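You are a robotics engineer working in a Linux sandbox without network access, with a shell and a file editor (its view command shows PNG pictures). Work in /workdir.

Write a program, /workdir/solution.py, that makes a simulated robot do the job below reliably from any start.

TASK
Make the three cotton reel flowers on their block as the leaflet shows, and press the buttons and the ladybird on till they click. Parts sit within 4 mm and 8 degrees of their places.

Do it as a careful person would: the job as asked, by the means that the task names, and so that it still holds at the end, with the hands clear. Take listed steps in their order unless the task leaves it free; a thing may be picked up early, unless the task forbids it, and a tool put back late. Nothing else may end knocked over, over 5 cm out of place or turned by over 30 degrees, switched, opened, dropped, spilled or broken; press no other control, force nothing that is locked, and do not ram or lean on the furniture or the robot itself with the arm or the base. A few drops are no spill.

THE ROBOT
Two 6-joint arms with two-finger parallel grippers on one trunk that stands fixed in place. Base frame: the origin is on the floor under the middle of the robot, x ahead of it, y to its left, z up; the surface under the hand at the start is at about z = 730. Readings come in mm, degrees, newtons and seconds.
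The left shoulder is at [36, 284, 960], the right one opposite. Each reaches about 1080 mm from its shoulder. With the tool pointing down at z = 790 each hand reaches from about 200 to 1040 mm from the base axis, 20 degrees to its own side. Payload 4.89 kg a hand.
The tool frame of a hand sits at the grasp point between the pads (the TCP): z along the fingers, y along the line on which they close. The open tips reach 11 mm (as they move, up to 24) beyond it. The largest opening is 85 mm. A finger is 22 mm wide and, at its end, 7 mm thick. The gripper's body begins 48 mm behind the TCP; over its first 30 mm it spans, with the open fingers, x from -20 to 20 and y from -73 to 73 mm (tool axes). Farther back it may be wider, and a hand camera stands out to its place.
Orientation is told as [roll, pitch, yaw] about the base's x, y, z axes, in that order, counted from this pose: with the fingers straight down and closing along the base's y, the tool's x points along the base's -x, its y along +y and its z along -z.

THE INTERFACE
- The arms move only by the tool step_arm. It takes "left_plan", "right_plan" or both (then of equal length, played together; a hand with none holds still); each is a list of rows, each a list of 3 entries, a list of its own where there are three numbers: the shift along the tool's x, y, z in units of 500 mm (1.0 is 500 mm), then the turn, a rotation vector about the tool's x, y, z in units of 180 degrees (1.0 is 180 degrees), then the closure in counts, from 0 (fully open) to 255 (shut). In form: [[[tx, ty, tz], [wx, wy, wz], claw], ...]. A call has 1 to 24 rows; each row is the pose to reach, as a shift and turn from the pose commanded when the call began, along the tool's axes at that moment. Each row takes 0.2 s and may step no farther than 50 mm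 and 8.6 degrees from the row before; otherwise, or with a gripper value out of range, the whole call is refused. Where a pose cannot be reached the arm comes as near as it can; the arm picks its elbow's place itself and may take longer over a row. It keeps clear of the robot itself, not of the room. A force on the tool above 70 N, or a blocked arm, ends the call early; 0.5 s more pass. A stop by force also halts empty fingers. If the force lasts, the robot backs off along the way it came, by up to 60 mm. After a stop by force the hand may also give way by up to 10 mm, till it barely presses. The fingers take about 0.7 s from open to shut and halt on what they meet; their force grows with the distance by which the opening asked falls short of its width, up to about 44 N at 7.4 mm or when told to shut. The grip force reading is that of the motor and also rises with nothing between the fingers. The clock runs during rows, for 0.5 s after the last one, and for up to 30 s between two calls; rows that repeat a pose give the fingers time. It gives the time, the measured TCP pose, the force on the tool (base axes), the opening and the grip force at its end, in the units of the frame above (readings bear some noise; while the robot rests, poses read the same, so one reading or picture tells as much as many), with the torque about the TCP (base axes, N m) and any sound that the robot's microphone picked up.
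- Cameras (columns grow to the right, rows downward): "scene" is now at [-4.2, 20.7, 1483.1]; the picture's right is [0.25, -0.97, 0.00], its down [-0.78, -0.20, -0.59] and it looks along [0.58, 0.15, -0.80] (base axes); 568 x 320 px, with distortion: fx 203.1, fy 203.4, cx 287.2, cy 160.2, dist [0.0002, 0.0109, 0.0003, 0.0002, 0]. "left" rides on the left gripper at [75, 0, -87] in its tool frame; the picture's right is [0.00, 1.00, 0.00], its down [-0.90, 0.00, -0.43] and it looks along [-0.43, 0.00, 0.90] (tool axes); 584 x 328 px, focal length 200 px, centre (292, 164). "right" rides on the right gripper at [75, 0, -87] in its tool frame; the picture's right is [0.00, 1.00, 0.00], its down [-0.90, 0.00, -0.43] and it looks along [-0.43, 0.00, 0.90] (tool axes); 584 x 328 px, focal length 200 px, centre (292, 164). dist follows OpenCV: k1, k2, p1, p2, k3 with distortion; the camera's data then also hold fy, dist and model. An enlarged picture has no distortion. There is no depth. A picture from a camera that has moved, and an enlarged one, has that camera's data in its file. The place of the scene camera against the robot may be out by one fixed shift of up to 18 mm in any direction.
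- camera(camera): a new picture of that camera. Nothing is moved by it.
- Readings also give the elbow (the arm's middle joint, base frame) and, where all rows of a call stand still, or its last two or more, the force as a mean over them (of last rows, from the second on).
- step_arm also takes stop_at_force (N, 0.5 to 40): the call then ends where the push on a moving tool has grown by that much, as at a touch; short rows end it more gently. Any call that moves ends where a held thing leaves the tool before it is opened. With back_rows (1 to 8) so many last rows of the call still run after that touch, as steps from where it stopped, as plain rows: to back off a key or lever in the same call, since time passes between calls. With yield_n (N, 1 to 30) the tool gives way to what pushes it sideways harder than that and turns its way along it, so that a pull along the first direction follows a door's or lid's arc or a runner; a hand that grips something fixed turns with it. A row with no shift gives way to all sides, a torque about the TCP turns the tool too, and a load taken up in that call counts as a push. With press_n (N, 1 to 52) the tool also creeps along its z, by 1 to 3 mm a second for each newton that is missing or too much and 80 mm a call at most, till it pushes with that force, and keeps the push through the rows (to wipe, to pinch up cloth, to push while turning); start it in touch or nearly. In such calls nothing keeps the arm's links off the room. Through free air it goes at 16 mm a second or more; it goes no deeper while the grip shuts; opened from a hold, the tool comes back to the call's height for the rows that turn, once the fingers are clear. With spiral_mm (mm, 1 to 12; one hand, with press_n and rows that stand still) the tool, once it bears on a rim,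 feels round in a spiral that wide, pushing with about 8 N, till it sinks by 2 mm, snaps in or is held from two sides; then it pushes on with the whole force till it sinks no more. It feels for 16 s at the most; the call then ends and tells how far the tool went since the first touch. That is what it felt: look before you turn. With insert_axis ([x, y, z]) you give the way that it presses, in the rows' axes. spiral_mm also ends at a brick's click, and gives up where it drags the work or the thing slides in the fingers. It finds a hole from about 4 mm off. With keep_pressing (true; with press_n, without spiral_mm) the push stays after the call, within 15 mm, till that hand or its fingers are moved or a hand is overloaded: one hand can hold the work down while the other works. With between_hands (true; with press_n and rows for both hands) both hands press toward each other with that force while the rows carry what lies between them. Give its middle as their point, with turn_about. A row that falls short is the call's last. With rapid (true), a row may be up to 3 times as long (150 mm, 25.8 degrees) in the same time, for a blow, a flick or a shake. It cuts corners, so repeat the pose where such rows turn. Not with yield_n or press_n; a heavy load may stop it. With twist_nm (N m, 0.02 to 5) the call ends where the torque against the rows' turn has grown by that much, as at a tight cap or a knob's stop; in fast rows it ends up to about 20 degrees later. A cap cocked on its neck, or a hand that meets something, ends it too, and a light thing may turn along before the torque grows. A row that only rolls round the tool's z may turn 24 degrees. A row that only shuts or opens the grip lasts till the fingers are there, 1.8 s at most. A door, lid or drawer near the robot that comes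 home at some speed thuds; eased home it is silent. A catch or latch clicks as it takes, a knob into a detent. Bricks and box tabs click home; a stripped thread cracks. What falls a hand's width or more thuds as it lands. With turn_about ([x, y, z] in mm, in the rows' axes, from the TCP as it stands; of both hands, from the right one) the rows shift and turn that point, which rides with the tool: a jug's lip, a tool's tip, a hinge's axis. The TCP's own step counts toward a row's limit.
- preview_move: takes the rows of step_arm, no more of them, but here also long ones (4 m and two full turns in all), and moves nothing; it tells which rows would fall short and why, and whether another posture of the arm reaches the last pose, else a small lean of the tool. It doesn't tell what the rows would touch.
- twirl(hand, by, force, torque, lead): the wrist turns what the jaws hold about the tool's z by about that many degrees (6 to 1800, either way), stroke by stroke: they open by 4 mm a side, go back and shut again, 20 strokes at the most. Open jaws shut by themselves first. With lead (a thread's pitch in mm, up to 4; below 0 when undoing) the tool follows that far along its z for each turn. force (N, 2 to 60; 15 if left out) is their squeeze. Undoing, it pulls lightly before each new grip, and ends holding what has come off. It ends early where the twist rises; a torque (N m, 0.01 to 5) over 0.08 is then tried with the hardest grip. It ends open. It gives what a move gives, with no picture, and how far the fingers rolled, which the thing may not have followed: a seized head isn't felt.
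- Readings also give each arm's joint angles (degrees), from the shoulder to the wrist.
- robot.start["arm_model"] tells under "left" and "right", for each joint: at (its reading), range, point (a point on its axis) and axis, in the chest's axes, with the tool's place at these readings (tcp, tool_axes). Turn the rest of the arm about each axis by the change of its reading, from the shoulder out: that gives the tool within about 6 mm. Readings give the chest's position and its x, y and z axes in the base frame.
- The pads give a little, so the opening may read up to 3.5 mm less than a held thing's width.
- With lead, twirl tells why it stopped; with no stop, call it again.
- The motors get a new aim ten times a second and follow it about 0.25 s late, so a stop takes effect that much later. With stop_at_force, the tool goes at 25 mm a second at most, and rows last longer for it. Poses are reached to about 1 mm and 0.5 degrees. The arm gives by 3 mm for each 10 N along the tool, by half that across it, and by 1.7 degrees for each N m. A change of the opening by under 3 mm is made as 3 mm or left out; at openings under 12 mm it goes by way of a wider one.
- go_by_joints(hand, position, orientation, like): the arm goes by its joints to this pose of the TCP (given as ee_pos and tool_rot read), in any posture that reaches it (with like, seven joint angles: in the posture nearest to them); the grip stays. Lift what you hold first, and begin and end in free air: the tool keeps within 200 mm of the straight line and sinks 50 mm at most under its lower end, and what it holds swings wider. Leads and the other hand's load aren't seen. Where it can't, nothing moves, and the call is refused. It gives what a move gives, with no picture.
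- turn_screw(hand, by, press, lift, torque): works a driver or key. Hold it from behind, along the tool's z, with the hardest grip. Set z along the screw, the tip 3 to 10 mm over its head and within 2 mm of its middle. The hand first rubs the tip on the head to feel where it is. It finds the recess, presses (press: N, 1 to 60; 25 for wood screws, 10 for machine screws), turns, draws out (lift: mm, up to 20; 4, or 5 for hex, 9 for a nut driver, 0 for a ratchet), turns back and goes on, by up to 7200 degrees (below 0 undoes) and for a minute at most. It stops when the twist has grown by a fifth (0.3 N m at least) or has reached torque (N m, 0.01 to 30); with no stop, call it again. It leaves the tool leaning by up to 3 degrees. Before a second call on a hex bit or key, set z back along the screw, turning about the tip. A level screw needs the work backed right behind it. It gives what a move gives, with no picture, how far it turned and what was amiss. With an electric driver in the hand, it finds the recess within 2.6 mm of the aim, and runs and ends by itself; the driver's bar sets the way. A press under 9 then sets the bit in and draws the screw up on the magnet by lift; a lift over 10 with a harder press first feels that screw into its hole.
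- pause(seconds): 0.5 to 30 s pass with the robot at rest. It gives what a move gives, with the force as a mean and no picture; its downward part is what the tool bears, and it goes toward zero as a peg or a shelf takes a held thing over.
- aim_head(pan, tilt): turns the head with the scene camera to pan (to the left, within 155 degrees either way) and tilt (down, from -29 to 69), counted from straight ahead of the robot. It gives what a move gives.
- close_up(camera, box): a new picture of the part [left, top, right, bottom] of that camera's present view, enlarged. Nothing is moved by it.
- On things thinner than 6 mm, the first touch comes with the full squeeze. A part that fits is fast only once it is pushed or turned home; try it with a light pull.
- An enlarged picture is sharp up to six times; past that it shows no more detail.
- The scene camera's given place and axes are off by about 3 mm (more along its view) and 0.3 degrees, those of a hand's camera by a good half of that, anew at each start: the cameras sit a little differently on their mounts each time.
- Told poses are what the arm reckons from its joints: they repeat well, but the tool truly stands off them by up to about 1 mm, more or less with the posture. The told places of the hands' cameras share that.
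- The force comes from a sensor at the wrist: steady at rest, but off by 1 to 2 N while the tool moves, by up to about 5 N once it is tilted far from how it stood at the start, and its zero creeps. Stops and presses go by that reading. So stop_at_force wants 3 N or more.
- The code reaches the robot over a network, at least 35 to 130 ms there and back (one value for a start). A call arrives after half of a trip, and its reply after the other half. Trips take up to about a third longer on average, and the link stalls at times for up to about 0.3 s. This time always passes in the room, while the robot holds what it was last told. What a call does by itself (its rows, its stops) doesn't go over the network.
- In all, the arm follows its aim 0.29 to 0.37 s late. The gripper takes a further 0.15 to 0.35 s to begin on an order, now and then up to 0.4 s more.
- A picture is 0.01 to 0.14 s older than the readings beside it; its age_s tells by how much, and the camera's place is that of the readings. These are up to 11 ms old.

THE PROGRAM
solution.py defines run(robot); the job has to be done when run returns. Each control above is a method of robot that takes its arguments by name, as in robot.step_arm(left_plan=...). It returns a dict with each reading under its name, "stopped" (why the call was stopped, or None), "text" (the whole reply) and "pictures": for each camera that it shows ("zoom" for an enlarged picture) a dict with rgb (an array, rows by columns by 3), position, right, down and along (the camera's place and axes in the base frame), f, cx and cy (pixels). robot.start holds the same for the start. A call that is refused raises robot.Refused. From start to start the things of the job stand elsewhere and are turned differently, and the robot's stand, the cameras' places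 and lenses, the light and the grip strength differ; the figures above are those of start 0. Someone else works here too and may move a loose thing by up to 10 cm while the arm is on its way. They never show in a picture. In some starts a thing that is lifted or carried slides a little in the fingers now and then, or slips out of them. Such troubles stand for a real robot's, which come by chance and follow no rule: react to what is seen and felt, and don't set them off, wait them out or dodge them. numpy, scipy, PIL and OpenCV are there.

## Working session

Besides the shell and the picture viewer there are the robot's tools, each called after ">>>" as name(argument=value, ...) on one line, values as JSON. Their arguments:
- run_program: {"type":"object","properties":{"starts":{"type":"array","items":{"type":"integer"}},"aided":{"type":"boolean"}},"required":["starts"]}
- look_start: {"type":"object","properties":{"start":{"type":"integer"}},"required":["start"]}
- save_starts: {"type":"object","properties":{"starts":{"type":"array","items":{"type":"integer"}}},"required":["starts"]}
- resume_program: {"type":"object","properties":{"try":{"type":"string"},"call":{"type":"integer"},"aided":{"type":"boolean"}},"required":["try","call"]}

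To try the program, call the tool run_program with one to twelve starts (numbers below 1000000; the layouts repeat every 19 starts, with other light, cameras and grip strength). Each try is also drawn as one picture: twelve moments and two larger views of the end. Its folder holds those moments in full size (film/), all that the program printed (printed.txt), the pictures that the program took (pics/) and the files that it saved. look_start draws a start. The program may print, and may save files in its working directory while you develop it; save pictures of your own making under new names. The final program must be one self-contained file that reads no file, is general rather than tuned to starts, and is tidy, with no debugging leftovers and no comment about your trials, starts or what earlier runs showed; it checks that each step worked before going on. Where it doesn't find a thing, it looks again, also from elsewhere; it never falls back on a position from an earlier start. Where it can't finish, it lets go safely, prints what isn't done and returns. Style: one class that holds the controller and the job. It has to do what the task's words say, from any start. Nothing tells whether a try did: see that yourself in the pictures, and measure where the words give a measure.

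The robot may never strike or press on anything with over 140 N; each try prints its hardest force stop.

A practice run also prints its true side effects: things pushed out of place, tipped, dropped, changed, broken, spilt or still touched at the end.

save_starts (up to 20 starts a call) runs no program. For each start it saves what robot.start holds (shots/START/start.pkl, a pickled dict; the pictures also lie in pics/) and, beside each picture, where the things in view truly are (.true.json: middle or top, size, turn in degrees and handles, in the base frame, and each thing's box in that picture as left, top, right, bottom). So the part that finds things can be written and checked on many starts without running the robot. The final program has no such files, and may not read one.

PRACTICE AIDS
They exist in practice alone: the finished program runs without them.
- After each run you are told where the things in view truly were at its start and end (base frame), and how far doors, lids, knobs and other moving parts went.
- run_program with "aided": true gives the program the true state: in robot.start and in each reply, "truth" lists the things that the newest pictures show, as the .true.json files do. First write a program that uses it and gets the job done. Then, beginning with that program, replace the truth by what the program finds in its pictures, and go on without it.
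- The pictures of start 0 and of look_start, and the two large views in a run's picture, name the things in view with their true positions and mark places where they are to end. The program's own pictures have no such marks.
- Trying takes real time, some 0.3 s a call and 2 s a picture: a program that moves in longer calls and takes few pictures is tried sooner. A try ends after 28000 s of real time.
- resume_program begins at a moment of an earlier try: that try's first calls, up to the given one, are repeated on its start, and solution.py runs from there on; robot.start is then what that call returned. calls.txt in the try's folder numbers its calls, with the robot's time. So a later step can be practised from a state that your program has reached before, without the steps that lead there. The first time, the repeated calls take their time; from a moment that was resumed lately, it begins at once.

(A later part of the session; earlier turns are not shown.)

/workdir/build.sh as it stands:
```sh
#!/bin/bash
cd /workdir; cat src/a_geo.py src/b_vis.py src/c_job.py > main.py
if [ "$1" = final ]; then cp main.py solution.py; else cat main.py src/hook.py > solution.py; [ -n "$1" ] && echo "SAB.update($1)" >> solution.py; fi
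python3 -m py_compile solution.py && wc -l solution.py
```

```bash
cd /workdir && sed -n 481,970p src/c_job.py
```

```text
            for view in self.sweep() if self.block is None else ():
                self.spot_block(view)
                if self.block is not None:
                    break
            if self.block is not None and self.calibrate("right") and self.calibrate("left") and self.align_scene():
                self.map_room()
                return
        raise RuntimeError("the block was not found")

    # ------------------------------------------------------------ finding a part

    def sightings(self, shape):
        """Yields the things that may be a part: from memory, from a new survey, then from the hand cameras."""
        def likeliest(things, count, limit):
            for cost, thing in ranked((unlikeness(thing, shape), thing) for thing in things)[:count]:
                if cost < limit and all(norm(thing.middle - other) > 25 for other in tried):
                    tried.append(thing.middle)
                    yield thing

        tried = []
        yield from likeliest(self.things, 1, 1.4)
        tried, overview = [], self.overview()
        self.survey(overview)
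        yield from likeliest(self.things, 3, 1.4)
        for view in itertools.chain([overview], self.sweep()):
            yield from likeliest(self.loose_things(view, shape.colour), 3, 1.8)
        yield from likeliest(self.loose_things(overview, shape.colour), 3, np.inf)

    def examine(self, shape, near):
        """The pose of a loose part of this shape near a point, or None. It looks again if that is not quite where it is."""
        far, half, close = (1.4, 100, 30) if shape.kind == "stem" else (1.0, shape.radius + 26, 20)
        fits = []
        for _ in range(3):
            found = self.look(near, CAMERA_PLACE + far * (AROUND - CAMERA_PLACE), [(near, half)])
            if found is None:
                break
            views = found[0]
            if shape.kind == "stem":
                pose, quality = trace_stem(shape, views, near, self.table)
            else:
                for view in views:
                    screen(view, self.block, [part for part in self.parts if part.placed], shape, near)
                pose, quality = search(shape, views, near)
            if pose is None:
                break
            offset, near = norm(middle_of(shape, pose) - near), middle_of(shape, pose)
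            if not -5 < near[2] - self.table < 130 or offset > 130:
                break
            if quality > 0.3:
                fits.append((quality + 0.2 * (offset < close), pose, views))
            if offset < close:
                break
        if not fits:
            return None
        _, pose, views = max(fits, key=lambda fit: fit[0])
        if shape.kind != "stem" and norm(split(pose)[0]) < (9 if shape.radius < 15 else 4):
            level = shift(*middle_of(shape, pose)) @ turn(z=split(pose)[1]) @ shift(z=-shape.height / 2)
            pose = refine(shape, level, views, 1.2, (20, 20, 20, 0.01, 0.01, 60))[0]
        return pose

    def locate(self, part):
        """The pose of a loose part; everything else on the table is noted anew as an obstacle."""
        for sighting in self.sightings(part.shape):
            pose = self.examine(part.shape, sighting.middle)
            if pose is not None:
                self.survey()
                middle = middle_of(part.shape, pose)
                self.things = [thing for thing in self.things if thing.colour != sighting.colour or not covers(thing, middle)]
                self.standing = [thing for thing in self.standing if norm((thing.foot - middle)[:2]) > 20]
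                return pose
        raise RuntimeError("it was not found")

    # ------------------------------------------------------------ choosing a grip

    def pickings(self, hand, part, pose, holds):
        """The ways to grip a part where it lies, best first: each with its cost, the part's pose and the grip."""
        shape, obstacles, options, senses = part.shape, self.obstacles(), [], [pose]
        if shape.kind == "reel":  # either end may go on top
            senses = [p for p in (pose, pose @ shift(z=shape.height) @ turn(y=180)) if p[2, 2] > -0.5]
        for sense in senses:
            level = np.degrees(np.arctan2(sense[2, 1], sense[2, 0])) if abs(sense[2, 2]) < 0.99 else 0
            back = shape.standoff * way_out(sense)
            any_spin = level + np.arange(0, 360, 11.25)
            for choice, spin in ((h, s) for h in holds for s in (any_spin if h.spins is None else h.spins)):
                grip = turn(z=spin) @ choice.pose
                tcp = sense @ grip
                if abs(tcp[2, 1]) > 0.6:
                    continue
                cost, opening = min((more + self.strain(hand, tcp, choice.width + spare, obstacles, back), choice.width + spare)
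                                    for spare, more in ((14, 0), (7, 3)))
                cost += choice.cost + 5 * abs(tcp[2, 1])
                cost += 8 * sum(norm((tcp - old)[:3, 3]) < 15 and abs(tcp[:3, 1] @ old[:3, 1]) > 0.95 for old in part.tried)
                if shape.kind == "ladybird":  # it sits still between the pads by its flanks, or head on
                    cost += np.interp(abs(wrap(spin, 180)), (0, 11, 34, 45, 56, 67.5, 79), (2, 9, 9, 5, 4, 0, 4))
                options.append((cost, Record(pose=sense, grip=grip, width=choice.width, slack=choice.slack, opening=opening)))
        return ranked(options)

    def placings(self, hand, part, grip, width):
        """The poses on its seat that a part can be given with this grip, best first."""
        obstacles, seat = self.obstacles(), self.block @ part.seat
        poses = [seat @ turn(z=spin) for spin in np.arange(0, 359, part.shape.period or 15)]
        return ranked((self.strain(hand, pose @ grip, width + 12, obstacles, (part.entry + 30) * UP), pose) for pose in poses)

    def direct_ways(self, hand, part, pose):
        """The grips with which a hand can take a part from a pose straight to its seat, best first."""
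        options = []
        for cost, way in self.pickings(hand, part, pose, part.shape.holds)[:40]:
            options += [(cost + more, way) for more, _ in self.placings(hand, part, way.grip, way.width)[:1]]
            if len(options) >= 8:
                break
        return ranked(options)

    def free_spots(self, part):
        """A few flat places with room round them, near the block, from which a hand can take a part to its seat."""
        spots = [carry(self.leaflet, (x, y, 0)) for x in range(-280, -50, 30) for y in range(-130, 131, 26)]
        spots += [carry(board, (x, y, BOARD_HEIGHT)) for board in self.boards for x in range(-100, 101, 25) for y in (-55, 0, 55)]
        options = [(norm(spot - self.block[:3, 3]) - 4 * min(room, 90), spot)
                   for spot, room in zip(spots, gaps(np.array(spots), self.tall(self.obstacles()))) if room > 45]
        handy = (spot for _, spot in ranked(options)[:24:2] if any(self.direct_ways(hand, part, shift(*spot)) for hand in SIDES))
        return list(itertools.islice(handy, 4))

    def restings(self, hand, shape, way, spots, tilt):
        """The poses in which a part in this grip can be let go at these spots, tipped by so much, best first."""
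        axis, obstacles, options = way.grip[:3, 1] * tilt, self.obstacles(), []
        rest = max((turn(*axis), turn(*-axis)), key=lambda pose: -(pose @ way.grip)[2, 2])
        rest = shift(*-middle_of(shape, rest)[:2], -min(carry(rest, piece.points)[:, 2].min() for piece in shape.solids)) @ rest
        for goal in (shift(*spot) @ turn(z=yaw) @ rest for spot in spots for yaw in range(0, 360, 45)):
            cost = self.strain(hand, goal @ way.grip, way.width + 12, obstacles, shape.standoff * UP)
            cost += max(-SIDES[hand] * carry(goal @ way.grip, (0, 0, -WRIST))[1] - 150, 0) / 50  # near the other arm
            if cost < 8 and gaps(spine_of(shape, goal), self.tall(obstacles)).min() > 28:
                options.append((cost, goal))
        return [goal for _, goal in ranked(options)]

    def staging_ways(self, hand, part, pose):
        """Yields grips, each with the poses at which the hand can then set a part down where there is more room:
        upright, or so that it falls upright, or else as it lies."""
        shape, spots, now = part.shape, self.free_spots(part), norm(split(pose)[0])
        holds = shape.holds + shape.turning
        groups = [[choice for choice in holds if abs(choice.lean) == lean] for lean in {abs(choice.lean) for choice in holds}]
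        ways = ranked(option for group in groups for option in self.pickings(hand, part, pose, group)[:4])
        for tilt in [90] if shape.kind == "stem" else [*range(0, min(int(now), 80) + 1, 10), now]:
            for _, way in ways:
                goals = self.restings(hand, shape, way, spots, tilt)
                if goals:
                    yield way, goals[:8]

    def rollings(self, hand, part, pose):
        """The series of strokes with which a hand can roll a part on its side to where it has more room, best first."""
        shape, obstacles, options = part.shape, self.obstacles(), []
        if shape.kind == "flower" or abs(pose[2, 2]) > 0.5:
            return []
        spine, across = spine_of(shape, pose), unit(np.cross(UP, pose[:3, 2]))
        for away in (across, -across):
            cramps = [np.maximum(shape.radius - 1 - gaps(spine + far * away, obstacles), 0).sum() for far in range(42)]
            for count, (_, _, gained) in enumerate(rolling_strokes(spine[0], shape.radius, away, 1), 1):
                grips = self.pickings(hand, part, shift(*(gained - 3) * away) @ pose, shape.holds + shape.turning)
                if not grips:
                    continue
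                for (number, centre), side in itertools.product(list(enumerate(spine))[2:-3], (1, -1)):
                    strokes = rolling_strokes(centre, shape.radius, away, side)[:count]
                    ends = shift(*4 * away) @ strokes[0][0], strokes[-1][1]
                    strain = max(self.strain(hand, shift(z=2) @ end, 0, obstacles, 40 * UP) for end in ends)
                    options.append((sum(cramps[:int(gained)]) / 10 + grips[0][0] + strain + abs(number - 6.5) / 2, strokes))
        return [strokes for _, strokes in ranked(options)]

    # ------------------------------------------------------------ handling

    def grip(self, part, way):
        """Closes the fingers on a part where it lies; gives the way back out, or None if the hand can't get there."""
        shape, pose = part.shape, way.pose
        back = shift(*(shape.standoff + part.entry * part.placed) * way_out(pose))
        self.opening = way.opening
        part.tried.append(pose @ way.grip)
        if self.route(pose @ way.grip) is None or not self.travel(back @ pose @ way.grip):
            return None
        view = self.view(middle_of(shape, pose), max(shape.radius, shape.height / 2) + 12)
        seen, share = refine(shape, pose, [view], 2.0, (0.3, 0.3, 0.2, 0.1, 0.1, 1))
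        if share < 0.25:
            raise RuntimeError("it has been moved")
        if self.feel(seen @ way.grip) > (6 if shape.kind == "reel" else 2.5):
            raise RuntimeError("the fingers met something on their way down")
        self.set_opening(0)
        reading = self.state[self.hand + "_opening"]
        if abs(reading - way.width) > way.slack:
            raise RuntimeError("the fingers did not close on it")
        self.held = Record(part=part, grip=inverse(seen) @ self.tcp(), width=way.width, reading=reading, origin=seen)
        return back

    def pick(self, part, way):
        """Grips a part and lifts it; False if the hand can't get there."""
        back = self.grip(part, way)
        if back is not None and self.feel(back @ self.tcp(), 5.0, 15.0) > 5:
            raise RuntimeError("it is stuck")
        return back is not None

    def let_go(self, rise):
        width, self.held = self.held.width, None
        self.set_opening(min(width + 12, WIDE))
        self.back_out(rise)

    def roll(self, strokes):
        """Rolls a part along under the tips of the shut fingers; False if the hand can't get there."""
        self.opening = 0
        if self.route(strokes[0][0]) is None or not self.travel(shift(z=40) @ strokes[0][0]):
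            return False
        for start, end, _ in strokes:
            self.line_up(shift(z=5) @ start)
            self.feel(shift(z=-3) @ start, 1.5, 4.0)
            if self.tcp()[2, 3] > start[2, 3] + 3:
                break
            self.press([self.tcp()] * 3 + self.line(self.tcp(), end @ inverse(start) @ self.tcp(), 2.5), 6)
            self.move(shift(z=8) @ self.tcp(), 2.0)
        self.back_out(20)
        return True

    def feel_round(self):
        """Searches in a spiral for the hole or peg that the held part has just missed."""
        self.press([self.tcp()] * 2, 5, spiral_mm=5)

    def set_down(self, goals):
        """Lowers the held part toward the first of these poses in reach till it touches down, and lets go."""
        shape, grip = self.held.part.shape, self.held.grip
        for goal in goals:
            if self.route(goal @ grip) and self.travel(shift(z=shape.standoff) @ goal @ grip):
                self.line_up(shift(z=0.5 * shape.standoff) @ goal @ grip)
                break
        self.feel(shift(z=self.table - 10 - (self.tcp() @ inverse(grip))[2, 3]) @ self.tcp(), 3.0)
        pose = self.tcp() @ inverse(grip)
        if shape.kind == "stem" and pose[2, 2] > 0.9 and pose[2, 3] > self.table + STEM_FOOT + 10:
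            self.feel_round()
        self.let_go(shape.standoff)

    def check_grip(self):
        """Measures how the part lies in the fingers."""
        shape, pose = self.held.part.shape, self.tcp() @ inverse(self.held.grip)
        view = self.view(middle_of(shape, pose), max(shape.radius, shape.height / 4) + 14)
        seen, share = fit_held(shape, pose, self.held.grip, view)
        if share < 0.3:
            raise RuntimeError("it sits askew in the fingers")
        self.held.grip = inverse(seen) @ self.tcp()

    def inspect(self, part, views):
        """The pose of a part on its seat, as these views show it, and how well it suits them."""
        seat, shape = self.block @ part.seat, part.shape
        spins = (0, -shape.period / 3, shape.period / 3) if shape.kind == "flower" else (0,)
        spread = (4, 4, 2, 2, 2, 20 if shape.period else 0.01)
        return max((refine(shape, seat @ turn(z=spin), views, 6.0, spread) for spin in spins), key=lambda fit: fit[1])

    def find_mouth(self, part):
        """Measures where the held part starts to engage: the top of its pin or peg, or the rim of its hole."""
        options = self.placings(self.hand, part, self.held.grip, self.held.width)
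        if not options:
            raise RuntimeError("this grip leaves no room at its seat")
        for views in self.view_seat(part, part.entry, options[0][1] @ self.held.grip):
            if not part.guide:
                return carry(self.block @ part.seat, part.entry * UP)
            guide, share = self.inspect(part.guide, views)
            if share > 0.3:
                return carry(guide, carry(inverse(part.guide.seat) @ part.seat, part.entry * UP))
        if part.guide:
            part.guide.done = False
        raise RuntimeError("its seat was not found")

    def lower(self, part, seat, mouth, offset):
        """Threads the held part on, aiming so far beside the mouth, and takes it down to its seat; False if it missed."""
        aside, engaged = shift(*(mouth - seat[:3, 3])[:2]), min(0.6 * part.entry, 12)

        def at(height):
            return shift(*offset) @ aside @ shift(z=height) @ seat @ self.held.grip

        def height():
            return (self.tcp() - at(0))[2, 3]

        self.line_up(at(part.entry + 4))
        self.feel(at(part.entry - engaged), 1.5, 4.0)
        if height() > part.entry - 0.55 * engaged and not part.guide and not from_side(self.held.grip):
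            self.feel_round()  # only where neither the part nor what it goes on would give way
        if height() > part.entry - 0.55 * engaged:
            self.move(at(part.entry + 6), 3.0)
            return False
        self.held.grip = inverse(aside @ shift(z=height()) @ seat) @ self.tcp()
        if part.shape.kind != "ladybird" and height() > 2:
            self.feel(shift(z=max(height() - 20, 0.4 * height())) @ seat @ self.held.grip, 3.0)
        return True

    def hover(self, part, mouth):
        """Holds the part upright just above its mouth, measured anew in the fingers; gives its pose on the seat."""
        for _ in range(3):
            for _, seat in self.placings(self.hand, part, self.held.grip, self.held.width)[:6]:
                above = shift(*mouth - seat[:3, 3] + 18 * UP) @ seat @ self.held.grip
                if self.route(seat @ self.held.grip) and self.travel(above):
                    break
            else:
                raise RuntimeError("there is no way to its seat")
            self.check_grip()
            if norm(split(self.tcp() @ inverse(self.held.grip))[0]) < 5:
                return seat
        raise RuntimeError("it sits askew in the fingers")

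    def insert(self, part):
        """Takes the held part to its pin, peg or hole and threads it on; gives its pose on the seat."""
        row = [np.array([x, 0, 0]) for x in (0, 1.2, -1.2, 2.4, -2.4, 3.6, -3.6)]
        ring = [1.3 * np.array([np.cos(a), np.sin(a), 0]) for a in np.radians([60, 240, 120, 300])]
        for offsets in (row[:1], row, row[:1] + ring):
            mouth = self.find_mouth(part)
            seat = self.hover(part, mouth)
            facing_tool = upright(self.tcp() @ DOWN)[:3, :3]
            if any(self.lower(part, seat, mouth, facing_tool @ offset) for offset in offsets):
                return seat
        raise RuntimeError("it did not go on")

    def settle(self, part, seat):
        """Pushes the held part down on its seat and lets go. The ladybird would turn between the pads under a push,
        so it is left on its peg for the fingertips."""
        part.placed = True
        if part.shape.kind != "ladybird":
            for force in (5, 10, 16):
                if self.feel(shift(z=-2) @ seat @ self.held.grip, 4.0, force) < 4.5 or part.loose:
                    break
            self.press_home(part)
        self.let_go(part.entry + 25)

    def press_home(self, part):
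        """Pushes harder and harder on a button or the ladybird till it has clicked."""
        for force in (10, 18, 28, 38, 50):
            if part.loose:
                self.press([self.tcp()] * 6, force)

    def tamp(self, part, pose):
        """Presses a part home with the tips of the shut fingers."""
        top, obstacles = carry(pose, (0, 0, part.shape.height + fingertip(0))), self.obstacles()
        self.opening = 0
        poses = [tool(top, yaw) for yaw in range(0, 360, 30)]
        for _, goal in ranked((self.strain(self.hand, shift(z=8) @ p, 0, obstacles, 30 * UP), p) for p in poses)[:4]:
            if self.travel(shift(z=25) @ goal):
                self.feel(shift(z=-4) @ goal, 2.0)
                self.press_home(part)
                part.loose = False
                self.back_out(25)
                return

    # ------------------------------------------------------------ the job

    def fetch(self, part, pose, hands):
        """Takes a part from where it lies to its seat; False if no grip allows that."""
        ways = [(cost + 2 * (hand != self.hand), (hand, way)) for hand in hands for cost, way in self.direct_ways(hand, part, pose)]
        for _, (hand, way) in ranked(ways):
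            self.use(hand)
            if self.pick(part, way):
                self.settle(part, self.insert(part))
                return True
        return False

    def restage(self, part, pose, hands):
        """Sets a part down where, and as, it is easier to take; False if no grip allows that."""
        for hand in hands:
            for way, goals in itertools.islice(self.staging_ways(hand, part, pose), 15):
                self.use(hand)
                if any(self.route(goal @ way.grip) for goal in goals) and self.pick(part, way):
                    self.set_down(goals)
                    self.survey()
                    return True
        return False

    def work_free(self, part, pose, hands):
        """Rolls a part out of a tight place; False if no hand can get at it."""
        for hand in hands:
            for strokes in self.rollings(hand, part, pose)[:6]:
                self.use(hand)
                if self.roll(strokes):
                    self.survey()
                    return True
        return False

    def fit(self, part):
        """One try at taking a part from where it lies to its seat, or else to a better place to take it from."""
        pose = self.locate(part)
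        if norm((pose - self.block @ part.seat)[:2, 3]) < 6:
            part.placed = True
            return
        hands = sorted(SIDES, key=lambda hand: hand != self.hand)
        for _ in range(3):
            if any(means(part, pose, hands) for means in (self.fetch, self.restage, self.work_free)):
                return
            for thing in self.things:  # give up some of the margin round the other loose things
                thing.prism[6:] = thing.prism[6] - 3, thing.prism[7] - 3
        raise RuntimeError("no hand can take it")

    def measure(self, part):
        """Where a part is on its seat and where it should be, or None if it isn't there. A button turns with its flower."""
        shape, looks = part.shape, 0
        for looks, views in enumerate(self.view_seat(part, shape.height), 1):
            seat, (pose, share) = self.block @ part.seat, self.inspect(part, views)
            if share > 0.3:
                marker = part.guide if shape.kind == "button" else part
                yaw = split(pose if marker is part else self.inspect(marker, views)[0])[1]
                twist = wrap(yaw - split(seat)[1], marker.shape.period) if marker.shape.period else 0
                return pose, shift(*seat[:3, 3]) @ turn(z=split(pose)[1] - twist)
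            if looks == 2:
                break
        if not looks:
            raise RuntimeError("its seat could not be seen")
        return None

    def trim(self, part, pose, goal):
        """Takes hold of a part on its seat and sets it straight."""
        if part.shape.kind == "button":
            pose = upright(pose)
        part.placed = False
        ways = self.pickings(self.hand, part, pose, part.shape.holds)
        part.placed = True
        for _, way in ways[:4]:
            if self.grip(part, way) is not None:
                self.check_grip()
                self.line_up(shift(z=pose[2, 3] - goal[2, 3]) @ goal @ self.held.grip)
                self.settle(part, goal)
                return

    def check(self, part):
        """Looks at a fitted part, and either passes it, corrects it or takes it for lost."""
        found = self.measure(part)
        if found is None:
            for other in self.parts[self.parts.index(part):]:
                if np.allclose(other.seat[:2, 3], part.seat[:2, 3]):
                    other.placed = other.done = False
                    other.loose = other.shape.kind in CLICKING
            raise RuntimeError("it is not on its seat")
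        pose, goal = found
        ends = np.outer((0, part.shape.height), UP)
        offset = norm(carry(pose, ends) - carry(goal, ends + SNAP_TRAVEL * part.loose * UP)).max()
        angle = norm(rotvec(inverse(goal) @ pose))
        fast = part.shape.kind == "ladybird" and not part.loose
        if (offset > 2.4 or angle > 5) and not fast and part.trims < 3:
            part.trims += 1
            self.trim(part, pose, goal)
        elif part.loose:
            self.tamp(part, pose)
        else:
            part.done, part.askew = True, offset > 4 or angle > 8

    def recover(self):
        """Puts down what the hand holds, gets clear and looks at the table anew."""
        if self.held and self.held.part.placed:
            self.let_go(self.held.part.entry + 25)
        elif self.held:
            shape, spots = self.part.shape, self.free_spots(self.part)
            goals = [] if shape.kind == "stem" else self.restings(self.hand, shape, self.held, spots, 0)[:6]
            self.set_down(goals + [self.held.origin])
        elif self.tcp()[2, 3] < self.table + 1.5 * HEADROOM:
            self.set_opening(self.opening or min(self.state[self.hand + "_opening"] + 7, WIDE))
            self.back_out(40)
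        self.survey()

    def attempt(self, name, step, *arguments):
        """Runs a step; False, after saying why, if it went wrong."""
        try:
            step(*arguments)
        except (RuntimeError, self.robot.Refused) as trouble:
            print(f"{name}: {trouble}")
            return False
        return True

    def work_through(self):
        """Fits and checks the parts in their order, going back to any that has come off; False if one won't go."""
        while not all(part.done for part in self.parts):
            part = self.part = next(part for part in self.parts if not part.done)
            part.tries += 1
            if part.tries > 12:
                return False
            if not self.attempt(part.name, self.check if part.placed else self.fit, part):
                if not any(self.attempt("getting clear", self.recover) for _ in range(3)):
                    return False
        return True

    def build(self):
        if self.attempt("getting ready", self.prepare) and self.work_through():
            for part in self.parts[-len(FLOWERS):]:  # a last look at each finished flower
                part.done = False
            self.work_through()
        if self.held:
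            self.attempt("letting go", self.set_down, [])
        self.attempt("parking", self.park)
        undone = [part.name for part in self.parts if part.askew or not part.done]
        print("Not done: " + ", ".join(undone) if undone else "All three flowers and the ladybird are in place.")


def run(robot):
    FlowerMaker(robot).build()
```

```bash
cd /workdir && cat src/hook.py; cat ed.py; cat lg.sh
```

```text
# ======== dev hook
import pickle, time, traceback, functools, sys
np.set_printoptions(suppress=True, precision=1, linewidth=250)
LOG = open('log.txt', 'w'); META = []; DEPTH = [0]; TRUTH = {}; NCALL = [0]; STACK=[]; CARRIED = set()
def log(*a): print('  ' * DEPTH[0] + ' '.join(map(str, a)), file=LOG, flush=True)
def fmt(x):
    if isinstance(x, np.ndarray) and x.shape == (4, 4):
        q = x @ DOWN if x[2, 2] < -0.2 else x
        t, y = split(q); return '<%s %s t%.1f y%.1f>' % ('T' if q is not x else 'P', x[:3, 3], norm(t), y)
    if isinstance(x, Record):
        return getattr(x, 'name', None) or getattr(x, 'kind', None) or ('view' if hasattr(x, 'light') else fmt(x.pose @ x.grip) if hasattr(x, 'grip') else 'rec')
    if isinstance(x, tuple): return '(' + ' '.join(map(fmt, x)) + ')'
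    if isinstance(x, list): return '[%d]' % len(x)
    if isinstance(x, (float, np.floating)): return '%.2f' % x
    return str(x)
class Spy:
    def __init__(s, r): s.r = r; s.start = r.start; s.Refused = r.Refused
    def __getattr__(s, n):
        f = getattr(s.r, n)
        def g(**k):
            NCALL[0] += 1
            try:
                o = sabotage(s, k) if n == 'step_arm' else None
                o = o or f(**k)
            except s.r.Refused as e: log('REFUSED', n, e); raise
            if n == 'preview_move' and 'fall short' in o['text']: log('PREVIEW', o['text'][:200])
            if n == 'step_arm':
                h = list(k)[0][:-5]; extra = [l for l in o['text'].split('\n') if l.startswith('heard') or 'reach' in l or 'leant' in l or 'first touch' in l]
                if o['stopped'] or extra or 'press_n' in k: log('#%d' % NCALL[0], {a: b for a, b in k.items() if 'plan' not in a}, o[h + '_ee_pos'], 'F', o[h + '_contact_force'], 'op', o[h + '_opening'], (o['stopped'] or '')[:90], extra)
            if n in ('camera', 'close_up'):
                s.last = (list(o['pictures'].values())[0], o.get('truth', []))
                for t in o.get('truth', []):
                    key = t['name']; c = np.array(t['centre'], float)
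                    if 'button' in key: continue
                    if key in TRUTH and norm(TRUTH[key] - c) > 6 and not (M[0].held and M[0].held.part.shape.kind in key) and key not in CARRIED: log('!! MOVED', key, TRUTH[key], c, t['tilt'])
                    TRUTH[key] = c
                    if M[0].held and M[0].held.part.shape.kind in key and (M[0].held.part.name.split()[0] in key): CARRIED.add(key)
                    else: CARRIED.discard(key)
                h = M[0].held
                if h:
                    P = M[0].tcp() @ inverse(h.grip); m = carry(P, (0, -1.4 * (h.part.shape.kind == 'ladybird'), h.part.shape.height / 2)); t = near_truth(h.part.shape, m)
                    if t and (norm(m - t['centre']) > 1.6 or abs(t['tilt'] - norm(split(P)[0])) > 2.5): log('!! SLID', h.part.name, 'tool frame', (t['centre'] - m) @ M[0].tcp()[:3, :3], 'tilt', t['tilt'], '%.0f' % norm(split(P)[0]), 'pic', len(META))
            return o
        return g
M = [None]
SAB = dict(kinds=(), only=None, times=1); DROPS = {}; RNG = [None]
def sabotage(s, k):
    m = M[0]; h = m.held
    if not h or h.part.shape.kind not in SAB['kinds'] or 'find_mouth' not in STACK or DROPS.get(h.part.name, 0) >= SAB['times']: return None
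    if RNG[0] is None: RNG[0] = np.random.default_rng(int(abs(sum(s.start['left_ee_pos'])) * 10) + SAB.get('seed', 0))
    key = m.hand + '_plan'; rows = k[key]
    if len(rows) < 4 or RNG[0].random() > 0.6: return None
    DROPS[h.part.name] = DROPS.get(h.part.name, 0) + 1
    at = int(RNG[0].integers(0, max(len(rows) - 3, 1))); claw = max(round(255 * (1 - (h.width + 10) / 85)), 0)
    plan = [[a, b, claw if i >= at else c] for i, (a, b, c) in enumerate(rows[:at + 4])]
    s.r.step_arm(**{key: plan}); o = s.r.step_arm(**{key: [[[0, 0, 0], [0, 0, 0], 255]] * 4}); NCALL[0] += 1
    log('!! SABOTAGE', h.part.name, 'row', at, 'of', len(rows), o[m.hand + '_ee_pos'])
    return dict(o, stopped='sabotage')
def traced(owner, name, quiet=False):
    f = getattr(owner, name) if owner else globals()[name]
    def g(*a, **k):
        b = a[1:] if owner else a
        if not quiet: log('>', name, *map(fmt, b), '#%d' % NCALL[0], M[0].hand); DEPTH[0] += 1
        STACK.append(name)
        try: o = f(*a, **k)
        finally:
            STACK.pop()
            if not quiet: DEPTH[0] -= 1
        if quiet: log('-', name, *map(fmt, b[:3]), '=', fmt(o))
        elif o is not None: log('  =', fmt(o))
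        return o
    if owner: setattr(owner, name, g)
    else: globals()[name] = g
def near_truth(shape, p):
    T = [t for t in M[0].robot.last[1] if shape.kind in t['name'] and (shape.colour in t['name'] or shape.kind == 'ladybird')]
    if not T: return None
    return min(T, key=lambda t: norm(np.array(t['centre']) - p))
def versus(shape, pose):
    if pose is None: return ''
    m = carry(pose, (0, -1.4 * (shape.kind == 'ladybird'), shape.height / 2)); t = near_truth(shape, m)
    if not t: return ''
    return 'err %s tilt %.1f/%d yaw %.1f' % (m - t['centre'], norm(split(pose)[0]), t['tilt'], wrap(split(pose)[1] - t['yaw'], shape.period) if shape.period else 0)
_view = FlowerMaker.view
def view(self, point=None, half=None, camera=None):
    v = _view(self, point, half, camera); pic, truth = self.robot.last
    v.n = len(META)
    META.append(dict(n=v.n, call=NCALL[0], stack=list(STACK), cam=camera or self.hand, png=cv2.imencode('.png', pic['rgb'])[1], pic={k: x for k, x in pic.items() if k != 'rgb'}, pose=v.pose.copy(), cast=self.casts.get(camera or self.hand, 0), truth=truth, tcp=self.tcp(), point=point,
                     held=self.held and (self.held.part.name, self.held.grip.copy()), block=self.block, opening=self.state[self.hand + '_opening']))
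    return v
FlowerMaker.view = view
_refine = refine
def refine(shape, pose, views, *a, **k):
    o = _refine(shape, pose, views, *a, **k)
    if STACK[-1] not in ('search', 'trace_stem', 'fit_held'):
        d = inverse(pose) @ o[0]
        log('~ refine', shape.kind, [v.n for v in views], 'by', middle_of(shape, o[0]) - middle_of(shape, pose), rotvec(d), 'share %.2f' % o[1], versus(shape, o[0]))
    return o
for n in 'prepare survey calibrate fit locate examine pick insert find_mouth lower press_home let_go set_down recover check_grip inspect measure trim check tamp settle track_block roll restage work_free'.split():
    if hasattr(FlowerMaker, n): traced(FlowerMaker, n)
for n in 'find_block feel align_scene rollings'.split(): traced(FlowerMaker, n, True)
for n in 'search trace_stem'.split(): traced(None, n, True)
_fit_held = fit_held
def fit_held(shape, pose, grip, view):
    STACK.append('fit_held'); o = _fit_held(shape, pose, grip, view); STACK.pop()
    log('~ held', shape.kind, view.n, 'by', middle_of(shape, o[0]) - middle_of(shape, pose), rotvec(inverse(pose) @ o[0]), 'share %.2f' % o[1], versus(shape, o[0]))
    return o
_travel = FlowerMaker.travel
def travel(self, goal):
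    o = _travel(self, goal)
    if not o: log('NO ROUTE', fmt(goal))
    return o
FlowerMaker.travel = travel
_survey = FlowerMaker.survey
def survey(self, view=None):
    o = _survey(self, view)
    log('  block', fmt(self.block), 'leaflet', fmt(self.leaflet), 'shift', self.scene_shift, 'table %.1f' % self.table)
    log('  things', ' '.join('%s%s%d' % (t.colour[:2], t.middle.round().astype(int)[:2], t.length if t.colour == 'green' else t.area) for t in self.things))
    return o
FlowerMaker.survey = survey
_attempt = FlowerMaker.attempt
def attempt(self, name, step, *a):
    p = self.part
    if SAB['kinds'] and name == p.name and p.tries > 7:
        log('!! GAVE UP', p.name); print('GAVE UP', p.name)
        for q in self.parts[self.parts.index(p):]:
            if q is p or (p.shape.kind != 'reel' and np.allclose(q.seat[:2, 3], p.seat[:2, 3])): q.done = True; q.askew = True; q.loose = False
        return True
    try: step(*a)
    except (RuntimeError, self.robot.Refused) as e:
        log('!! TROUBLE', name, e)
        if not (SAB['kinds'] and 'slipped' in str(e)): print(f'{name}: {e}')
        return False
    return True
FlowerMaker.attempt = attempt
def run(robot):
    for cam in ('scene', 'left', 'right'):
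        if cam not in robot.start.setdefault('pictures', {}): robot.start['pictures'][cam] = robot.camera(camera=cam)['pictures'][cam]; NCALL[0] += 1
    M[0] = FlowerMaker(Spy(robot)); t0 = time.time()
    if SAB['only']: M[0].parts = [p for p in M[0].parts if p.shape.kind in SAB['only']]
    if SAB.get('upto'): M[0].parts = M[0].parts[:SAB['upto']]
    if SAB.get('skip'):
        _prep = M[0].prepare
        def prep():
            _prep()
            for p in M[0].parts[:SAB['skip']]: p.placed = p.done = True; p.loose = False
            M[0].map_room()
        M[0].prepare = prep
    try: M[0].build()
    except Exception: log(traceback.format_exc()); print(traceback.format_exc()[-400:])
    finally:
        pickle.dump(META, open('meta.pkl', 'wb')); log('END calls', NCALL[0], 'pics', len(META), 'clock', M[0].state['clock'], 'real %.0f' % (time.time() - t0))
import re
class F:
    def __init__(s,p): s.p='/workdir/src/'+p; s.t=open(s.p).read()
    def rep(s,a,b):
        assert s.t.count(a)==1,(s.t.count(a),a); s.t=s.t.replace(a,b)
    def method(s,name,new,ind='    '):
        m=re.search(r'^%sdef %s\(.*?(?=^%sdef |^%s# ---|^\S|\Z)'%(ind,name,ind,ind),s.t,re.S|re.M) if ind else re.search(r'^def %s\(.*?(?=^def |^# ---|^class |^[A-Z]|\Z)'%name,s.t,re.S|re.M)
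        assert m,name
        tail=re.search(r'\n*\Z',m[0])[0]
        s.t=s.t[:m.start()]+(new.strip('\n')+tail if new else '')+s.t[m.end():]
    def func(s,name,new): s.method(name,new,'')
    def save(s): open(s.p,'w').write(s.t)
A,B,C,H=F('a_geo.py'),F('b_vis.py'),F('c_job.py'),F('hook.py')
def save():
    for f in (A,B,C,H): f.save()
#!/bin/bash
# lg.sh run pattern nth lines
awk -v p="$2" -v n="${3:-1}" '$0~p{c++} c>=n' runs/$1/log.txt | grep -v "^ *= \|block <P\|things\|> survey" | cut -c1-${5:-175} | head -${4:-40}
```

```bash
cd /workdir && cp -r src src_v5 && ./build.sh "kinds=('ladybird','reel','flower','button')"
```

```text
1892 solution.py
```

>>> run_program(starts=[44,57,59,65,66,67], aided=true)

```text
start 44: the program ran to its end; ended at 1729 s after 1250 calls; force stops 0; side effects: none; picture: runs/035_start44/film.png
truly, at the start (base frame, mm): flower block middle [472.0, 66.0, 751.0], turned -95.0 degrees; short green stem middle [585.0, 272.0, 801.0], turned 90.0 degrees; pink cotton reel middle [490.0, 388.0, 758.0], turned 48.0 degrees; pink tin flower middle [633.0, -281.0, 743.0], turned 125.0 degrees; long green stem middle [585.0, 388.0, 828.0], turned 90.0 degrees; purple cotton reel middle [394.0, 407.0, 758.0], turned 3.0 degrees; purple tin flower middle [366.0, -237.0, 744.0], turned -125.0 degrees; medium green stem middle [585.0, 330.0, 814.0], turned 90.0 degrees; orange cotton reel middle [493.0, 318.0, 758.0], turned -97.0 degrees; orange tin flower middle [575.0, -181.0, 744.0], turned 90.0 degrees; yellow button middle [387.0, -145.0, 743.0], turned -63.0 degrees; yellow button middle [444.0, -201.0, 743.0], turned -106.0 degrees; yellow button middle [459.0, -349.0, 735.0], turned -95.0 degrees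; wooden ladybird middle [553.0, -120.0, 742.0], turned 32.0 degrees; flower leaflet middle [726.0, 50.0, 863.0], turned -90.0 degrees; stem board middle [490.0, 330.0, 747.0], turned -90.0 degrees
truly, at the end (base frame, mm): flower block middle [472.0, 66.0, 751.0], turned -95.0 degrees; short green stem middle [480.0, 148.0, 799.0], turned 70.0 degrees; pink cotton reel middle [480.0, 148.0, 786.0], turned 74.0 degrees; pink tin flower middle [480.0, 148.0, 843.0], turned 145.0 degrees; long green stem middle [472.0, 66.0, 826.0], turned 70.0 degrees; purple cotton reel middle [471.0, 66.0, 786.0], turned -73.0 degrees; purple tin flower middle [472.0, 66.0, 898.0], turned 38.0 degrees; medium green stem middle [464.0, -15.0, 812.0], turned 85.0 degrees; orange cotton reel middle [464.0, -15.0, 786.0], turned 111.0 degrees; orange tin flower middle [462.0, -14.0, 870.0], turned 162.0 degrees; yellow button middle [472.0, 66.0, 910.0], turned -53.0 degrees; yellow button middle [480.0, 148.0, 855.0], turned -63.0 degrees; yellow button middle [463.0, -15.0, 882.0], turned -28.0 degrees; wooden ladybird middle [442.0, 28.0, 774.0], turned -97.0 degrees
ladybird: the fingers did not close on it
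All three flowers and the ladybird are in place.

start 57: the program ran to its end; ended at 3246 s after 2488 calls; force stops 0; side effects: rf reel a on the floor; picture: runs/035_start57/film.png
truly, at the start (base frame, mm): flower block middle [452.0, 192.0, 751.0], turned 37.0 degrees; short green stem middle [585.0, 422.0, 801.0], turned 90.0 degrees; pink cotton reel middle [385.0, 597.0, 754.0], turned 36.0 degrees; pink tin flower middle [688.0, -98.0, 736.0], turned -139.0 degrees; long green stem middle [585.0, 538.0, 828.0], turned 90.0 degrees; purple cotton reel middle [362.0, 501.0, 758.0], turned -24.0 degrees; purple tin flower middle [432.0, -168.0, 744.0], turned -97.0 degrees; medium green stem middle [585.0, 480.0, 814.0], turned 90.0 degrees; orange cotton reel middle [521.0, 444.0, 758.0], turned 92.0 degrees; orange tin flower middle [551.0, -23.0, 744.0], turned -15.0 degrees; yellow button middle [373.0, 15.0, 743.0], turned -180.0 degrees; yellow button middle [689.0, -195.0, 735.0], turned 102.0 degrees; yellow button middle [584.0, -195.0, 735.0], turned 44.0 degrees; wooden ladybird middle [474.0, 15.0, 745.0], turned 38.0 degrees; flower leaflet middle [726.0, 200.0, 863.0], turned -90.0 degrees; petal board middle [490.0, -80.0, 734.0], turned -90.0 degrees
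truly, at the end (base frame, mm): flower block middle [452.0, 192.0, 751.0], turned 37.0 degrees; short green stem middle [386.0, 142.0, 799.0], turned 22.0 degrees; pink cotton reel middle [438.0, 551.0, 15.0], turned 99.0 degrees; pink tin flower middle [341.0, 283.0, 736.0], turned 91.0 degrees; long green stem middle [452.0, 192.0, 826.0], turned 67.0 degrees; purple cotton reel middle [452.0, 191.0, 786.0], turned -104.0 degrees; purple tin flower middle [452.0, 191.0, 898.0], turned -8.0 degrees; medium green stem middle [518.0, 239.0, 813.0], turned 68.0 degrees; orange cotton reel middle [518.0, 240.0, 786.0], turned -90.0 degrees; orange tin flower middle [536.0, 367.0, 737.0], turned -73.0 degrees; yellow button middle [365.0, 11.0, 749.0], turned -123.0 degrees; yellow button middle [534.0, 69.0, 735.0], turned 147.0 degrees; yellow button middle [452.0, 192.0, 910.0], turned 73.0 degrees; wooden ladybird middle [500.0, 196.0, 774.0], turned 36.0 degrees
pink reel: it was not found
pink reel: it was not found
pink reel: it was not found
pink reel: it was not found
pink reel: it was not found
pink reel: it was not found
GAVE UP pink reel
GAVE UP pink flower
orange flower: it has been moved
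GAVE UP orange flower
button on the pink flower: its seat was not found
GAVE UP pink flower
button on the orange flower: its seat was not found
GAVE UP orange flower
Not done: pink reel, pink flower, orange flower, button on the pink flower, button on the orange flower

start 59: the program ran to its end; ended at 2250 s after 1461 calls; force stops 0; side effects: none; picture: runs/035_start59/film.png
truly, at the start (base frame, mm): flower block middle [508.0, 80.0, 751.0], turned 33.0 degrees; short green stem middle [635.0, 322.0, 801.0], turned 90.0 degrees; pink cotton reel middle [553.0, 401.0, 758.0], turned -46.0 degrees; pink tin flower middle [656.0, -293.0, 740.0], turned 178.0 degrees; long green stem middle [635.0, 438.0, 828.0], turned 90.0 degrees; purple cotton reel middle [561.0, 526.0, 750.0], turned 171.0 degrees; purple tin flower middle [507.0, -265.0, 744.0], turned 62.0 degrees; medium green stem middle [635.0, 380.0, 814.0], turned 90.0 degrees; orange cotton reel middle [530.0, 456.0, 758.0], turned 100.0 degrees; orange tin flower middle [625.0, -131.0, 744.0], turned 90.0 degrees; yellow button middle [385.0, -74.0, 735.0], turned -80.0 degrees; yellow button middle [470.0, -142.0, 743.0], turned -147.0 degrees; yellow button middle [721.0, -179.0, 735.0], turned -68.0 degrees; wooden ladybird middle [465.0, -75.0, 743.0], turned -170.0 degrees; flower leaflet middle [776.0, 100.0, 863.0], turned -90.0 degrees; stem board middle [540.0, 380.0, 747.0], turned -90.0 degrees
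truly, at the end (base frame, mm): flower block middle [503.0, 82.0, 751.0], turned 32.0 degrees; short green stem middle [433.0, 39.0, 799.0], turned 20.0 degrees; pink cotton reel middle [432.0, 39.0, 786.0], turned -169.0 degrees; pink tin flower middle [433.0, 39.0, 843.0], turned -89.0 degrees; long green stem middle [503.0, 82.0, 826.0], turned 62.0 degrees; purple cotton reel middle [502.0, 82.0, 786.0], turned -148.0 degrees; purple tin flower middle [503.0, 83.0, 898.0], turned 76.0 degrees; medium green stem middle [573.0, 125.0, 812.0], turned 77.0 degrees; orange cotton reel middle [573.0, 124.0, 786.0], turned -126.0 degrees; orange tin flower middle [572.0, 126.0, 870.0], turned 136.0 degrees; yellow button middle [503.0, 83.0, 910.0], turned 142.0 degrees; yellow button middle [433.0, 39.0, 855.0], turned -128.0 degrees; yellow button middle [573.0, 125.0, 882.0], turned -4.0 degrees; wooden ladybird middle [551.0, 82.0, 774.0], turned 31.0 degrees
All three flowers and the ladybird are in place.

start 65: the program ran to its end; ended at 2174 s after 1425 calls; force stops 0; side effects: none; picture: runs/035_start65/film.png
truly, at the start (base frame, mm): flower block middle [496.0, 138.0, 751.0], turned -141.0 degrees; short green stem middle [635.0, 372.0, 801.0], turned 90.0 degrees; pink cotton reel middle [424.0, 547.0, 754.0], turned 49.0 degrees; pink tin flower middle [622.0, -227.0, 744.0], turned 10.0 degrees; long green stem middle [635.0, 488.0, 828.0], turned 90.0 degrees; purple cotton reel middle [572.0, 512.0, 758.0], turned -110.0 degrees; purple tin flower middle [527.0, -144.0, 744.0], turned 32.0 degrees; medium green stem middle [635.0, 430.0, 814.0], turned 90.0 degrees; orange cotton reel middle [382.0, 364.0, 754.0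], turned 156.0 degrees; orange tin flower middle [545.0, -57.0, 744.0], turned 88.0 degrees; yellow button middle [486.0, -31.0, 743.0], turned -105.0 degrees; yellow button middle [705.0, -91.0, 735.0], turned -72.0 degrees; yellow button middle [420.0, -226.0, 743.0], turned 100.0 degrees; wooden ladybird middle [403.0, -49.0, 745.0], turned 146.0 degrees; flower leaflet middle [776.0, 150.0, 863.0], turned -90.0 degrees; petal board middle [540.0, -130.0, 734.0], turned -90.0 degrees
truly, at the end (base frame, mm): flower block middle [496.0, 138.0, 751.0], turned -141.0 degrees; short green stem middle [560.0, 190.0, 799.0], turned 27.0 degrees; pink cotton reel middle [559.0, 190.0, 786.0], turned 168.0 degrees; pink tin flower middle [560.0, 190.0, 843.0], turned 40.0 degrees; long green stem middle [496.0, 138.0, 826.0], turned 26.0 degrees; purple cotton reel middle [497.0, 138.0, 786.0], turned 33.0 degrees; purple tin flower middle [496.0, 137.0, 898.0], turned 40.0 degrees; medium green stem middle [433.0, 86.0, 812.0], turned 29.0 degrees; orange cotton reel middle [433.0, 86.0, 786.0], turned 98.0 degrees; orange tin flower middle [433.0, 86.0, 870.0], turned 65.0 degrees; yellow button middle [496.0, 138.0, 910.0], turned -126.0 degrees; yellow button middle [433.0, 86.0, 882.0], turned 34.0 degrees; yellow button middle [560.0, 190.0, 855.0], turned 128.0 degrees; wooden ladybird middle [448.0, 132.0, 774.0], turned -140.0 degrees
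ladybird: it has been moved
GAVE UP ladybird
Not done: ladybird

start 66: the program ran to its end; ended at 1475 s after 1091 calls; force stops 0; side effects: none; picture: runs/035_start66/film.png
truly, at the start (base frame, mm): flower block middle [471.0, 145.0, 751.0], turned -12.0 degrees; short green stem middle [585.0, 422.0, 801.0], turned 90.0 degrees; pink cotton reel middle [503.0, 564.0, 758.0], turned -150.0 degrees; pink tin flower middle [580.0, -147.0, 744.0], turned -172.0 degrees; long green stem middle [585.0, 538.0, 828.0], turned 90.0 degrees; purple cotton reel middle [383.0, 534.0, 758.0], turned -168.0 degrees; purple tin flower middle [490.0, -128.0, 744.0], turned 90.0 degrees; medium green stem middle [585.0, 480.0, 814.0], turned 90.0 degrees; orange tin flower middle [575.0, -31.0, 744.0], turned 90.0 degrees; yellow button middle [503.0, -40.0, 743.0], turned -126.0 degrees; yellow button middle [555.0, -85.0, 743.0], turned -164.0 degrees; yellow button middle [454.0, -194.0, 735.0], turned -139.0 degrees; wooden ladybird middle [468.0, 1.0, 745.0], turned 87.0 degrees; flower leaflet middle [726.0, 200.0, 863.0], turned -90.0 degrees; petal board middle [490.0, -80.0, 734.0], turned -90.0 degrees; stem board middle [490.0, 480.0, 747.0], turned -90.0 degrees
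truly, at the end (base frame, mm): flower block middle [471.0, 145.0, 751.0], turned -12.0 degrees; short green stem middle [391.0, 162.0, 799.0], turned 18.0 degrees; pink cotton reel middle [390.0, 162.0, 786.0], turned -180.0 degrees; pink tin flower middle [392.0, 162.0, 843.0], turned -132.0 degrees; long green stem middle [471.0, 145.0, 826.0], turned 46.0 degrees; purple cotton reel middle [471.0, 144.0, 786.0], turned -176.0 degrees; purple tin flower middle [471.0, 145.0, 898.0], turned 123.0 degrees; medium green stem middle [551.0, 128.0, 812.0], turned 33.0 degrees; orange cotton reel middle [552.0, 128.0, 786.0], turned 26.0 degrees; orange tin flower middle [551.0, 129.0, 870.0], turned 91.0 degrees; yellow button middle [391.0, 162.0, 855.0], turned 107.0 degrees; yellow button middle [471.0, 145.0, 910.0], turned -152.0 degrees; yellow button middle [551.0, 128.0, 882.0], turned -150.0 degrees; wooden ladybird middle [506.0, 112.0, 774.0], turned -12.0 degrees
All three flowers and the ladybird are in place.

start 67: the program ran to its end; ended at 2143 s after 1405 calls; force stops 0; side effects: none; picture: runs/035_start67/film.png
truly, at the start (base frame, mm): flower block middle [480.0, 178.0, 751.0], turned -167.0 degrees; short green stem middle [585.0, 372.0, 801.0], turned 90.0 degrees; pink cotton reel middle [508.0, 549.0, 750.0], turned 31.0 degrees; pink tin flower middle [616.0, -221.0, 744.0], turned 164.0 degrees; long green stem middle [585.0, 488.0, 828.0], turned 90.0 degrees; purple cotton reel middle [368.0, 436.0, 758.0], turned -166.0 degrees; purple tin flower middle [499.0, -170.0, 744.0], turned -107.0 degrees; medium green stem middle [585.0, 430.0, 814.0], turned 90.0 degrees; orange cotton reel middle [413.0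, 492.0, 758.0], turned 84.0 degrees; orange tin flower middle [552.0, -38.0, 744.0], turned -21.0 degrees; yellow button middle [392.0, -35.0, 743.0], turned -166.0 degrees; yellow button middle [432.0, -238.0, 740.0], turned -178.0 degrees; yellow button middle [613.0, -147.0, 743.0], turned 33.0 degrees; wooden ladybird middle [465.0, -51.0, 745.0], turned -15.0 degrees; flower leaflet middle [726.0, 150.0, 863.0], turned -90.0 degrees; petal board middle [490.0, -130.0, 734.0], turned -90.0 degrees
truly, at the end (base frame, mm): flower block middle [479.0, 178.0, 751.0], turned -167.0 degrees; short green stem middle [560.0, 197.0, 799.0], turned 28.0 degrees; pink cotton reel middle [560.0, 197.0, 786.0], turned 143.0 degrees; pink tin flower middle [561.0, 198.0, 843.0], turned 11.0 degrees; long green stem middle [480.0, 178.0, 826.0], turned 60.0 degrees; purple cotton reel middle [480.0, 178.0, 786.0], turned -9.0 degrees; purple tin flower middle [480.0, 179.0, 898.0], turned -77.0 degrees; medium green stem middle [400.0, 160.0, 812.0], turned 89.0 degrees; orange cotton reel middle [400.0, 159.0, 786.0], turned -7.0 degrees; orange tin flower middle [400.0, 160.0, 870.0], turned -12.0 degrees; yellow button middle [621.0, 159.0, 742.0], turned 79.0 degrees; yellow button middle [546.0, 170.0, 771.0], turned -89.0 degrees; yellow button middle [561.0, 197.0, 855.0], turned 58.0 degrees; wooden ladybird middle [434.0, 194.0, 774.0], turned -166.0 degrees
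button on the purple flower: the fingers met something on their way down
button on the purple flower: no hand can take it
button on the purple flower: no hand can take it
button on the purple flower: no hand can take it
button on the purple flower: no hand can take it
button on the purple flower: no hand can take it
GAVE UP button on the purple flower
button on the orange flower: no hand can take it
button on the orange flower: no hand can take it
button on the orange flower: the fingers did not close on it
button on the orange flower: no hand can take it
button on the orange flower: no hand can take it
button on the orange flower: no hand can take it
button on the orange flower: no hand can take it
GAVE UP button on the orange flower
GAVE UP button on the purple flower
GAVE UP button on the orange flower
Not done: button on the purple flower, button on the orange flower
```

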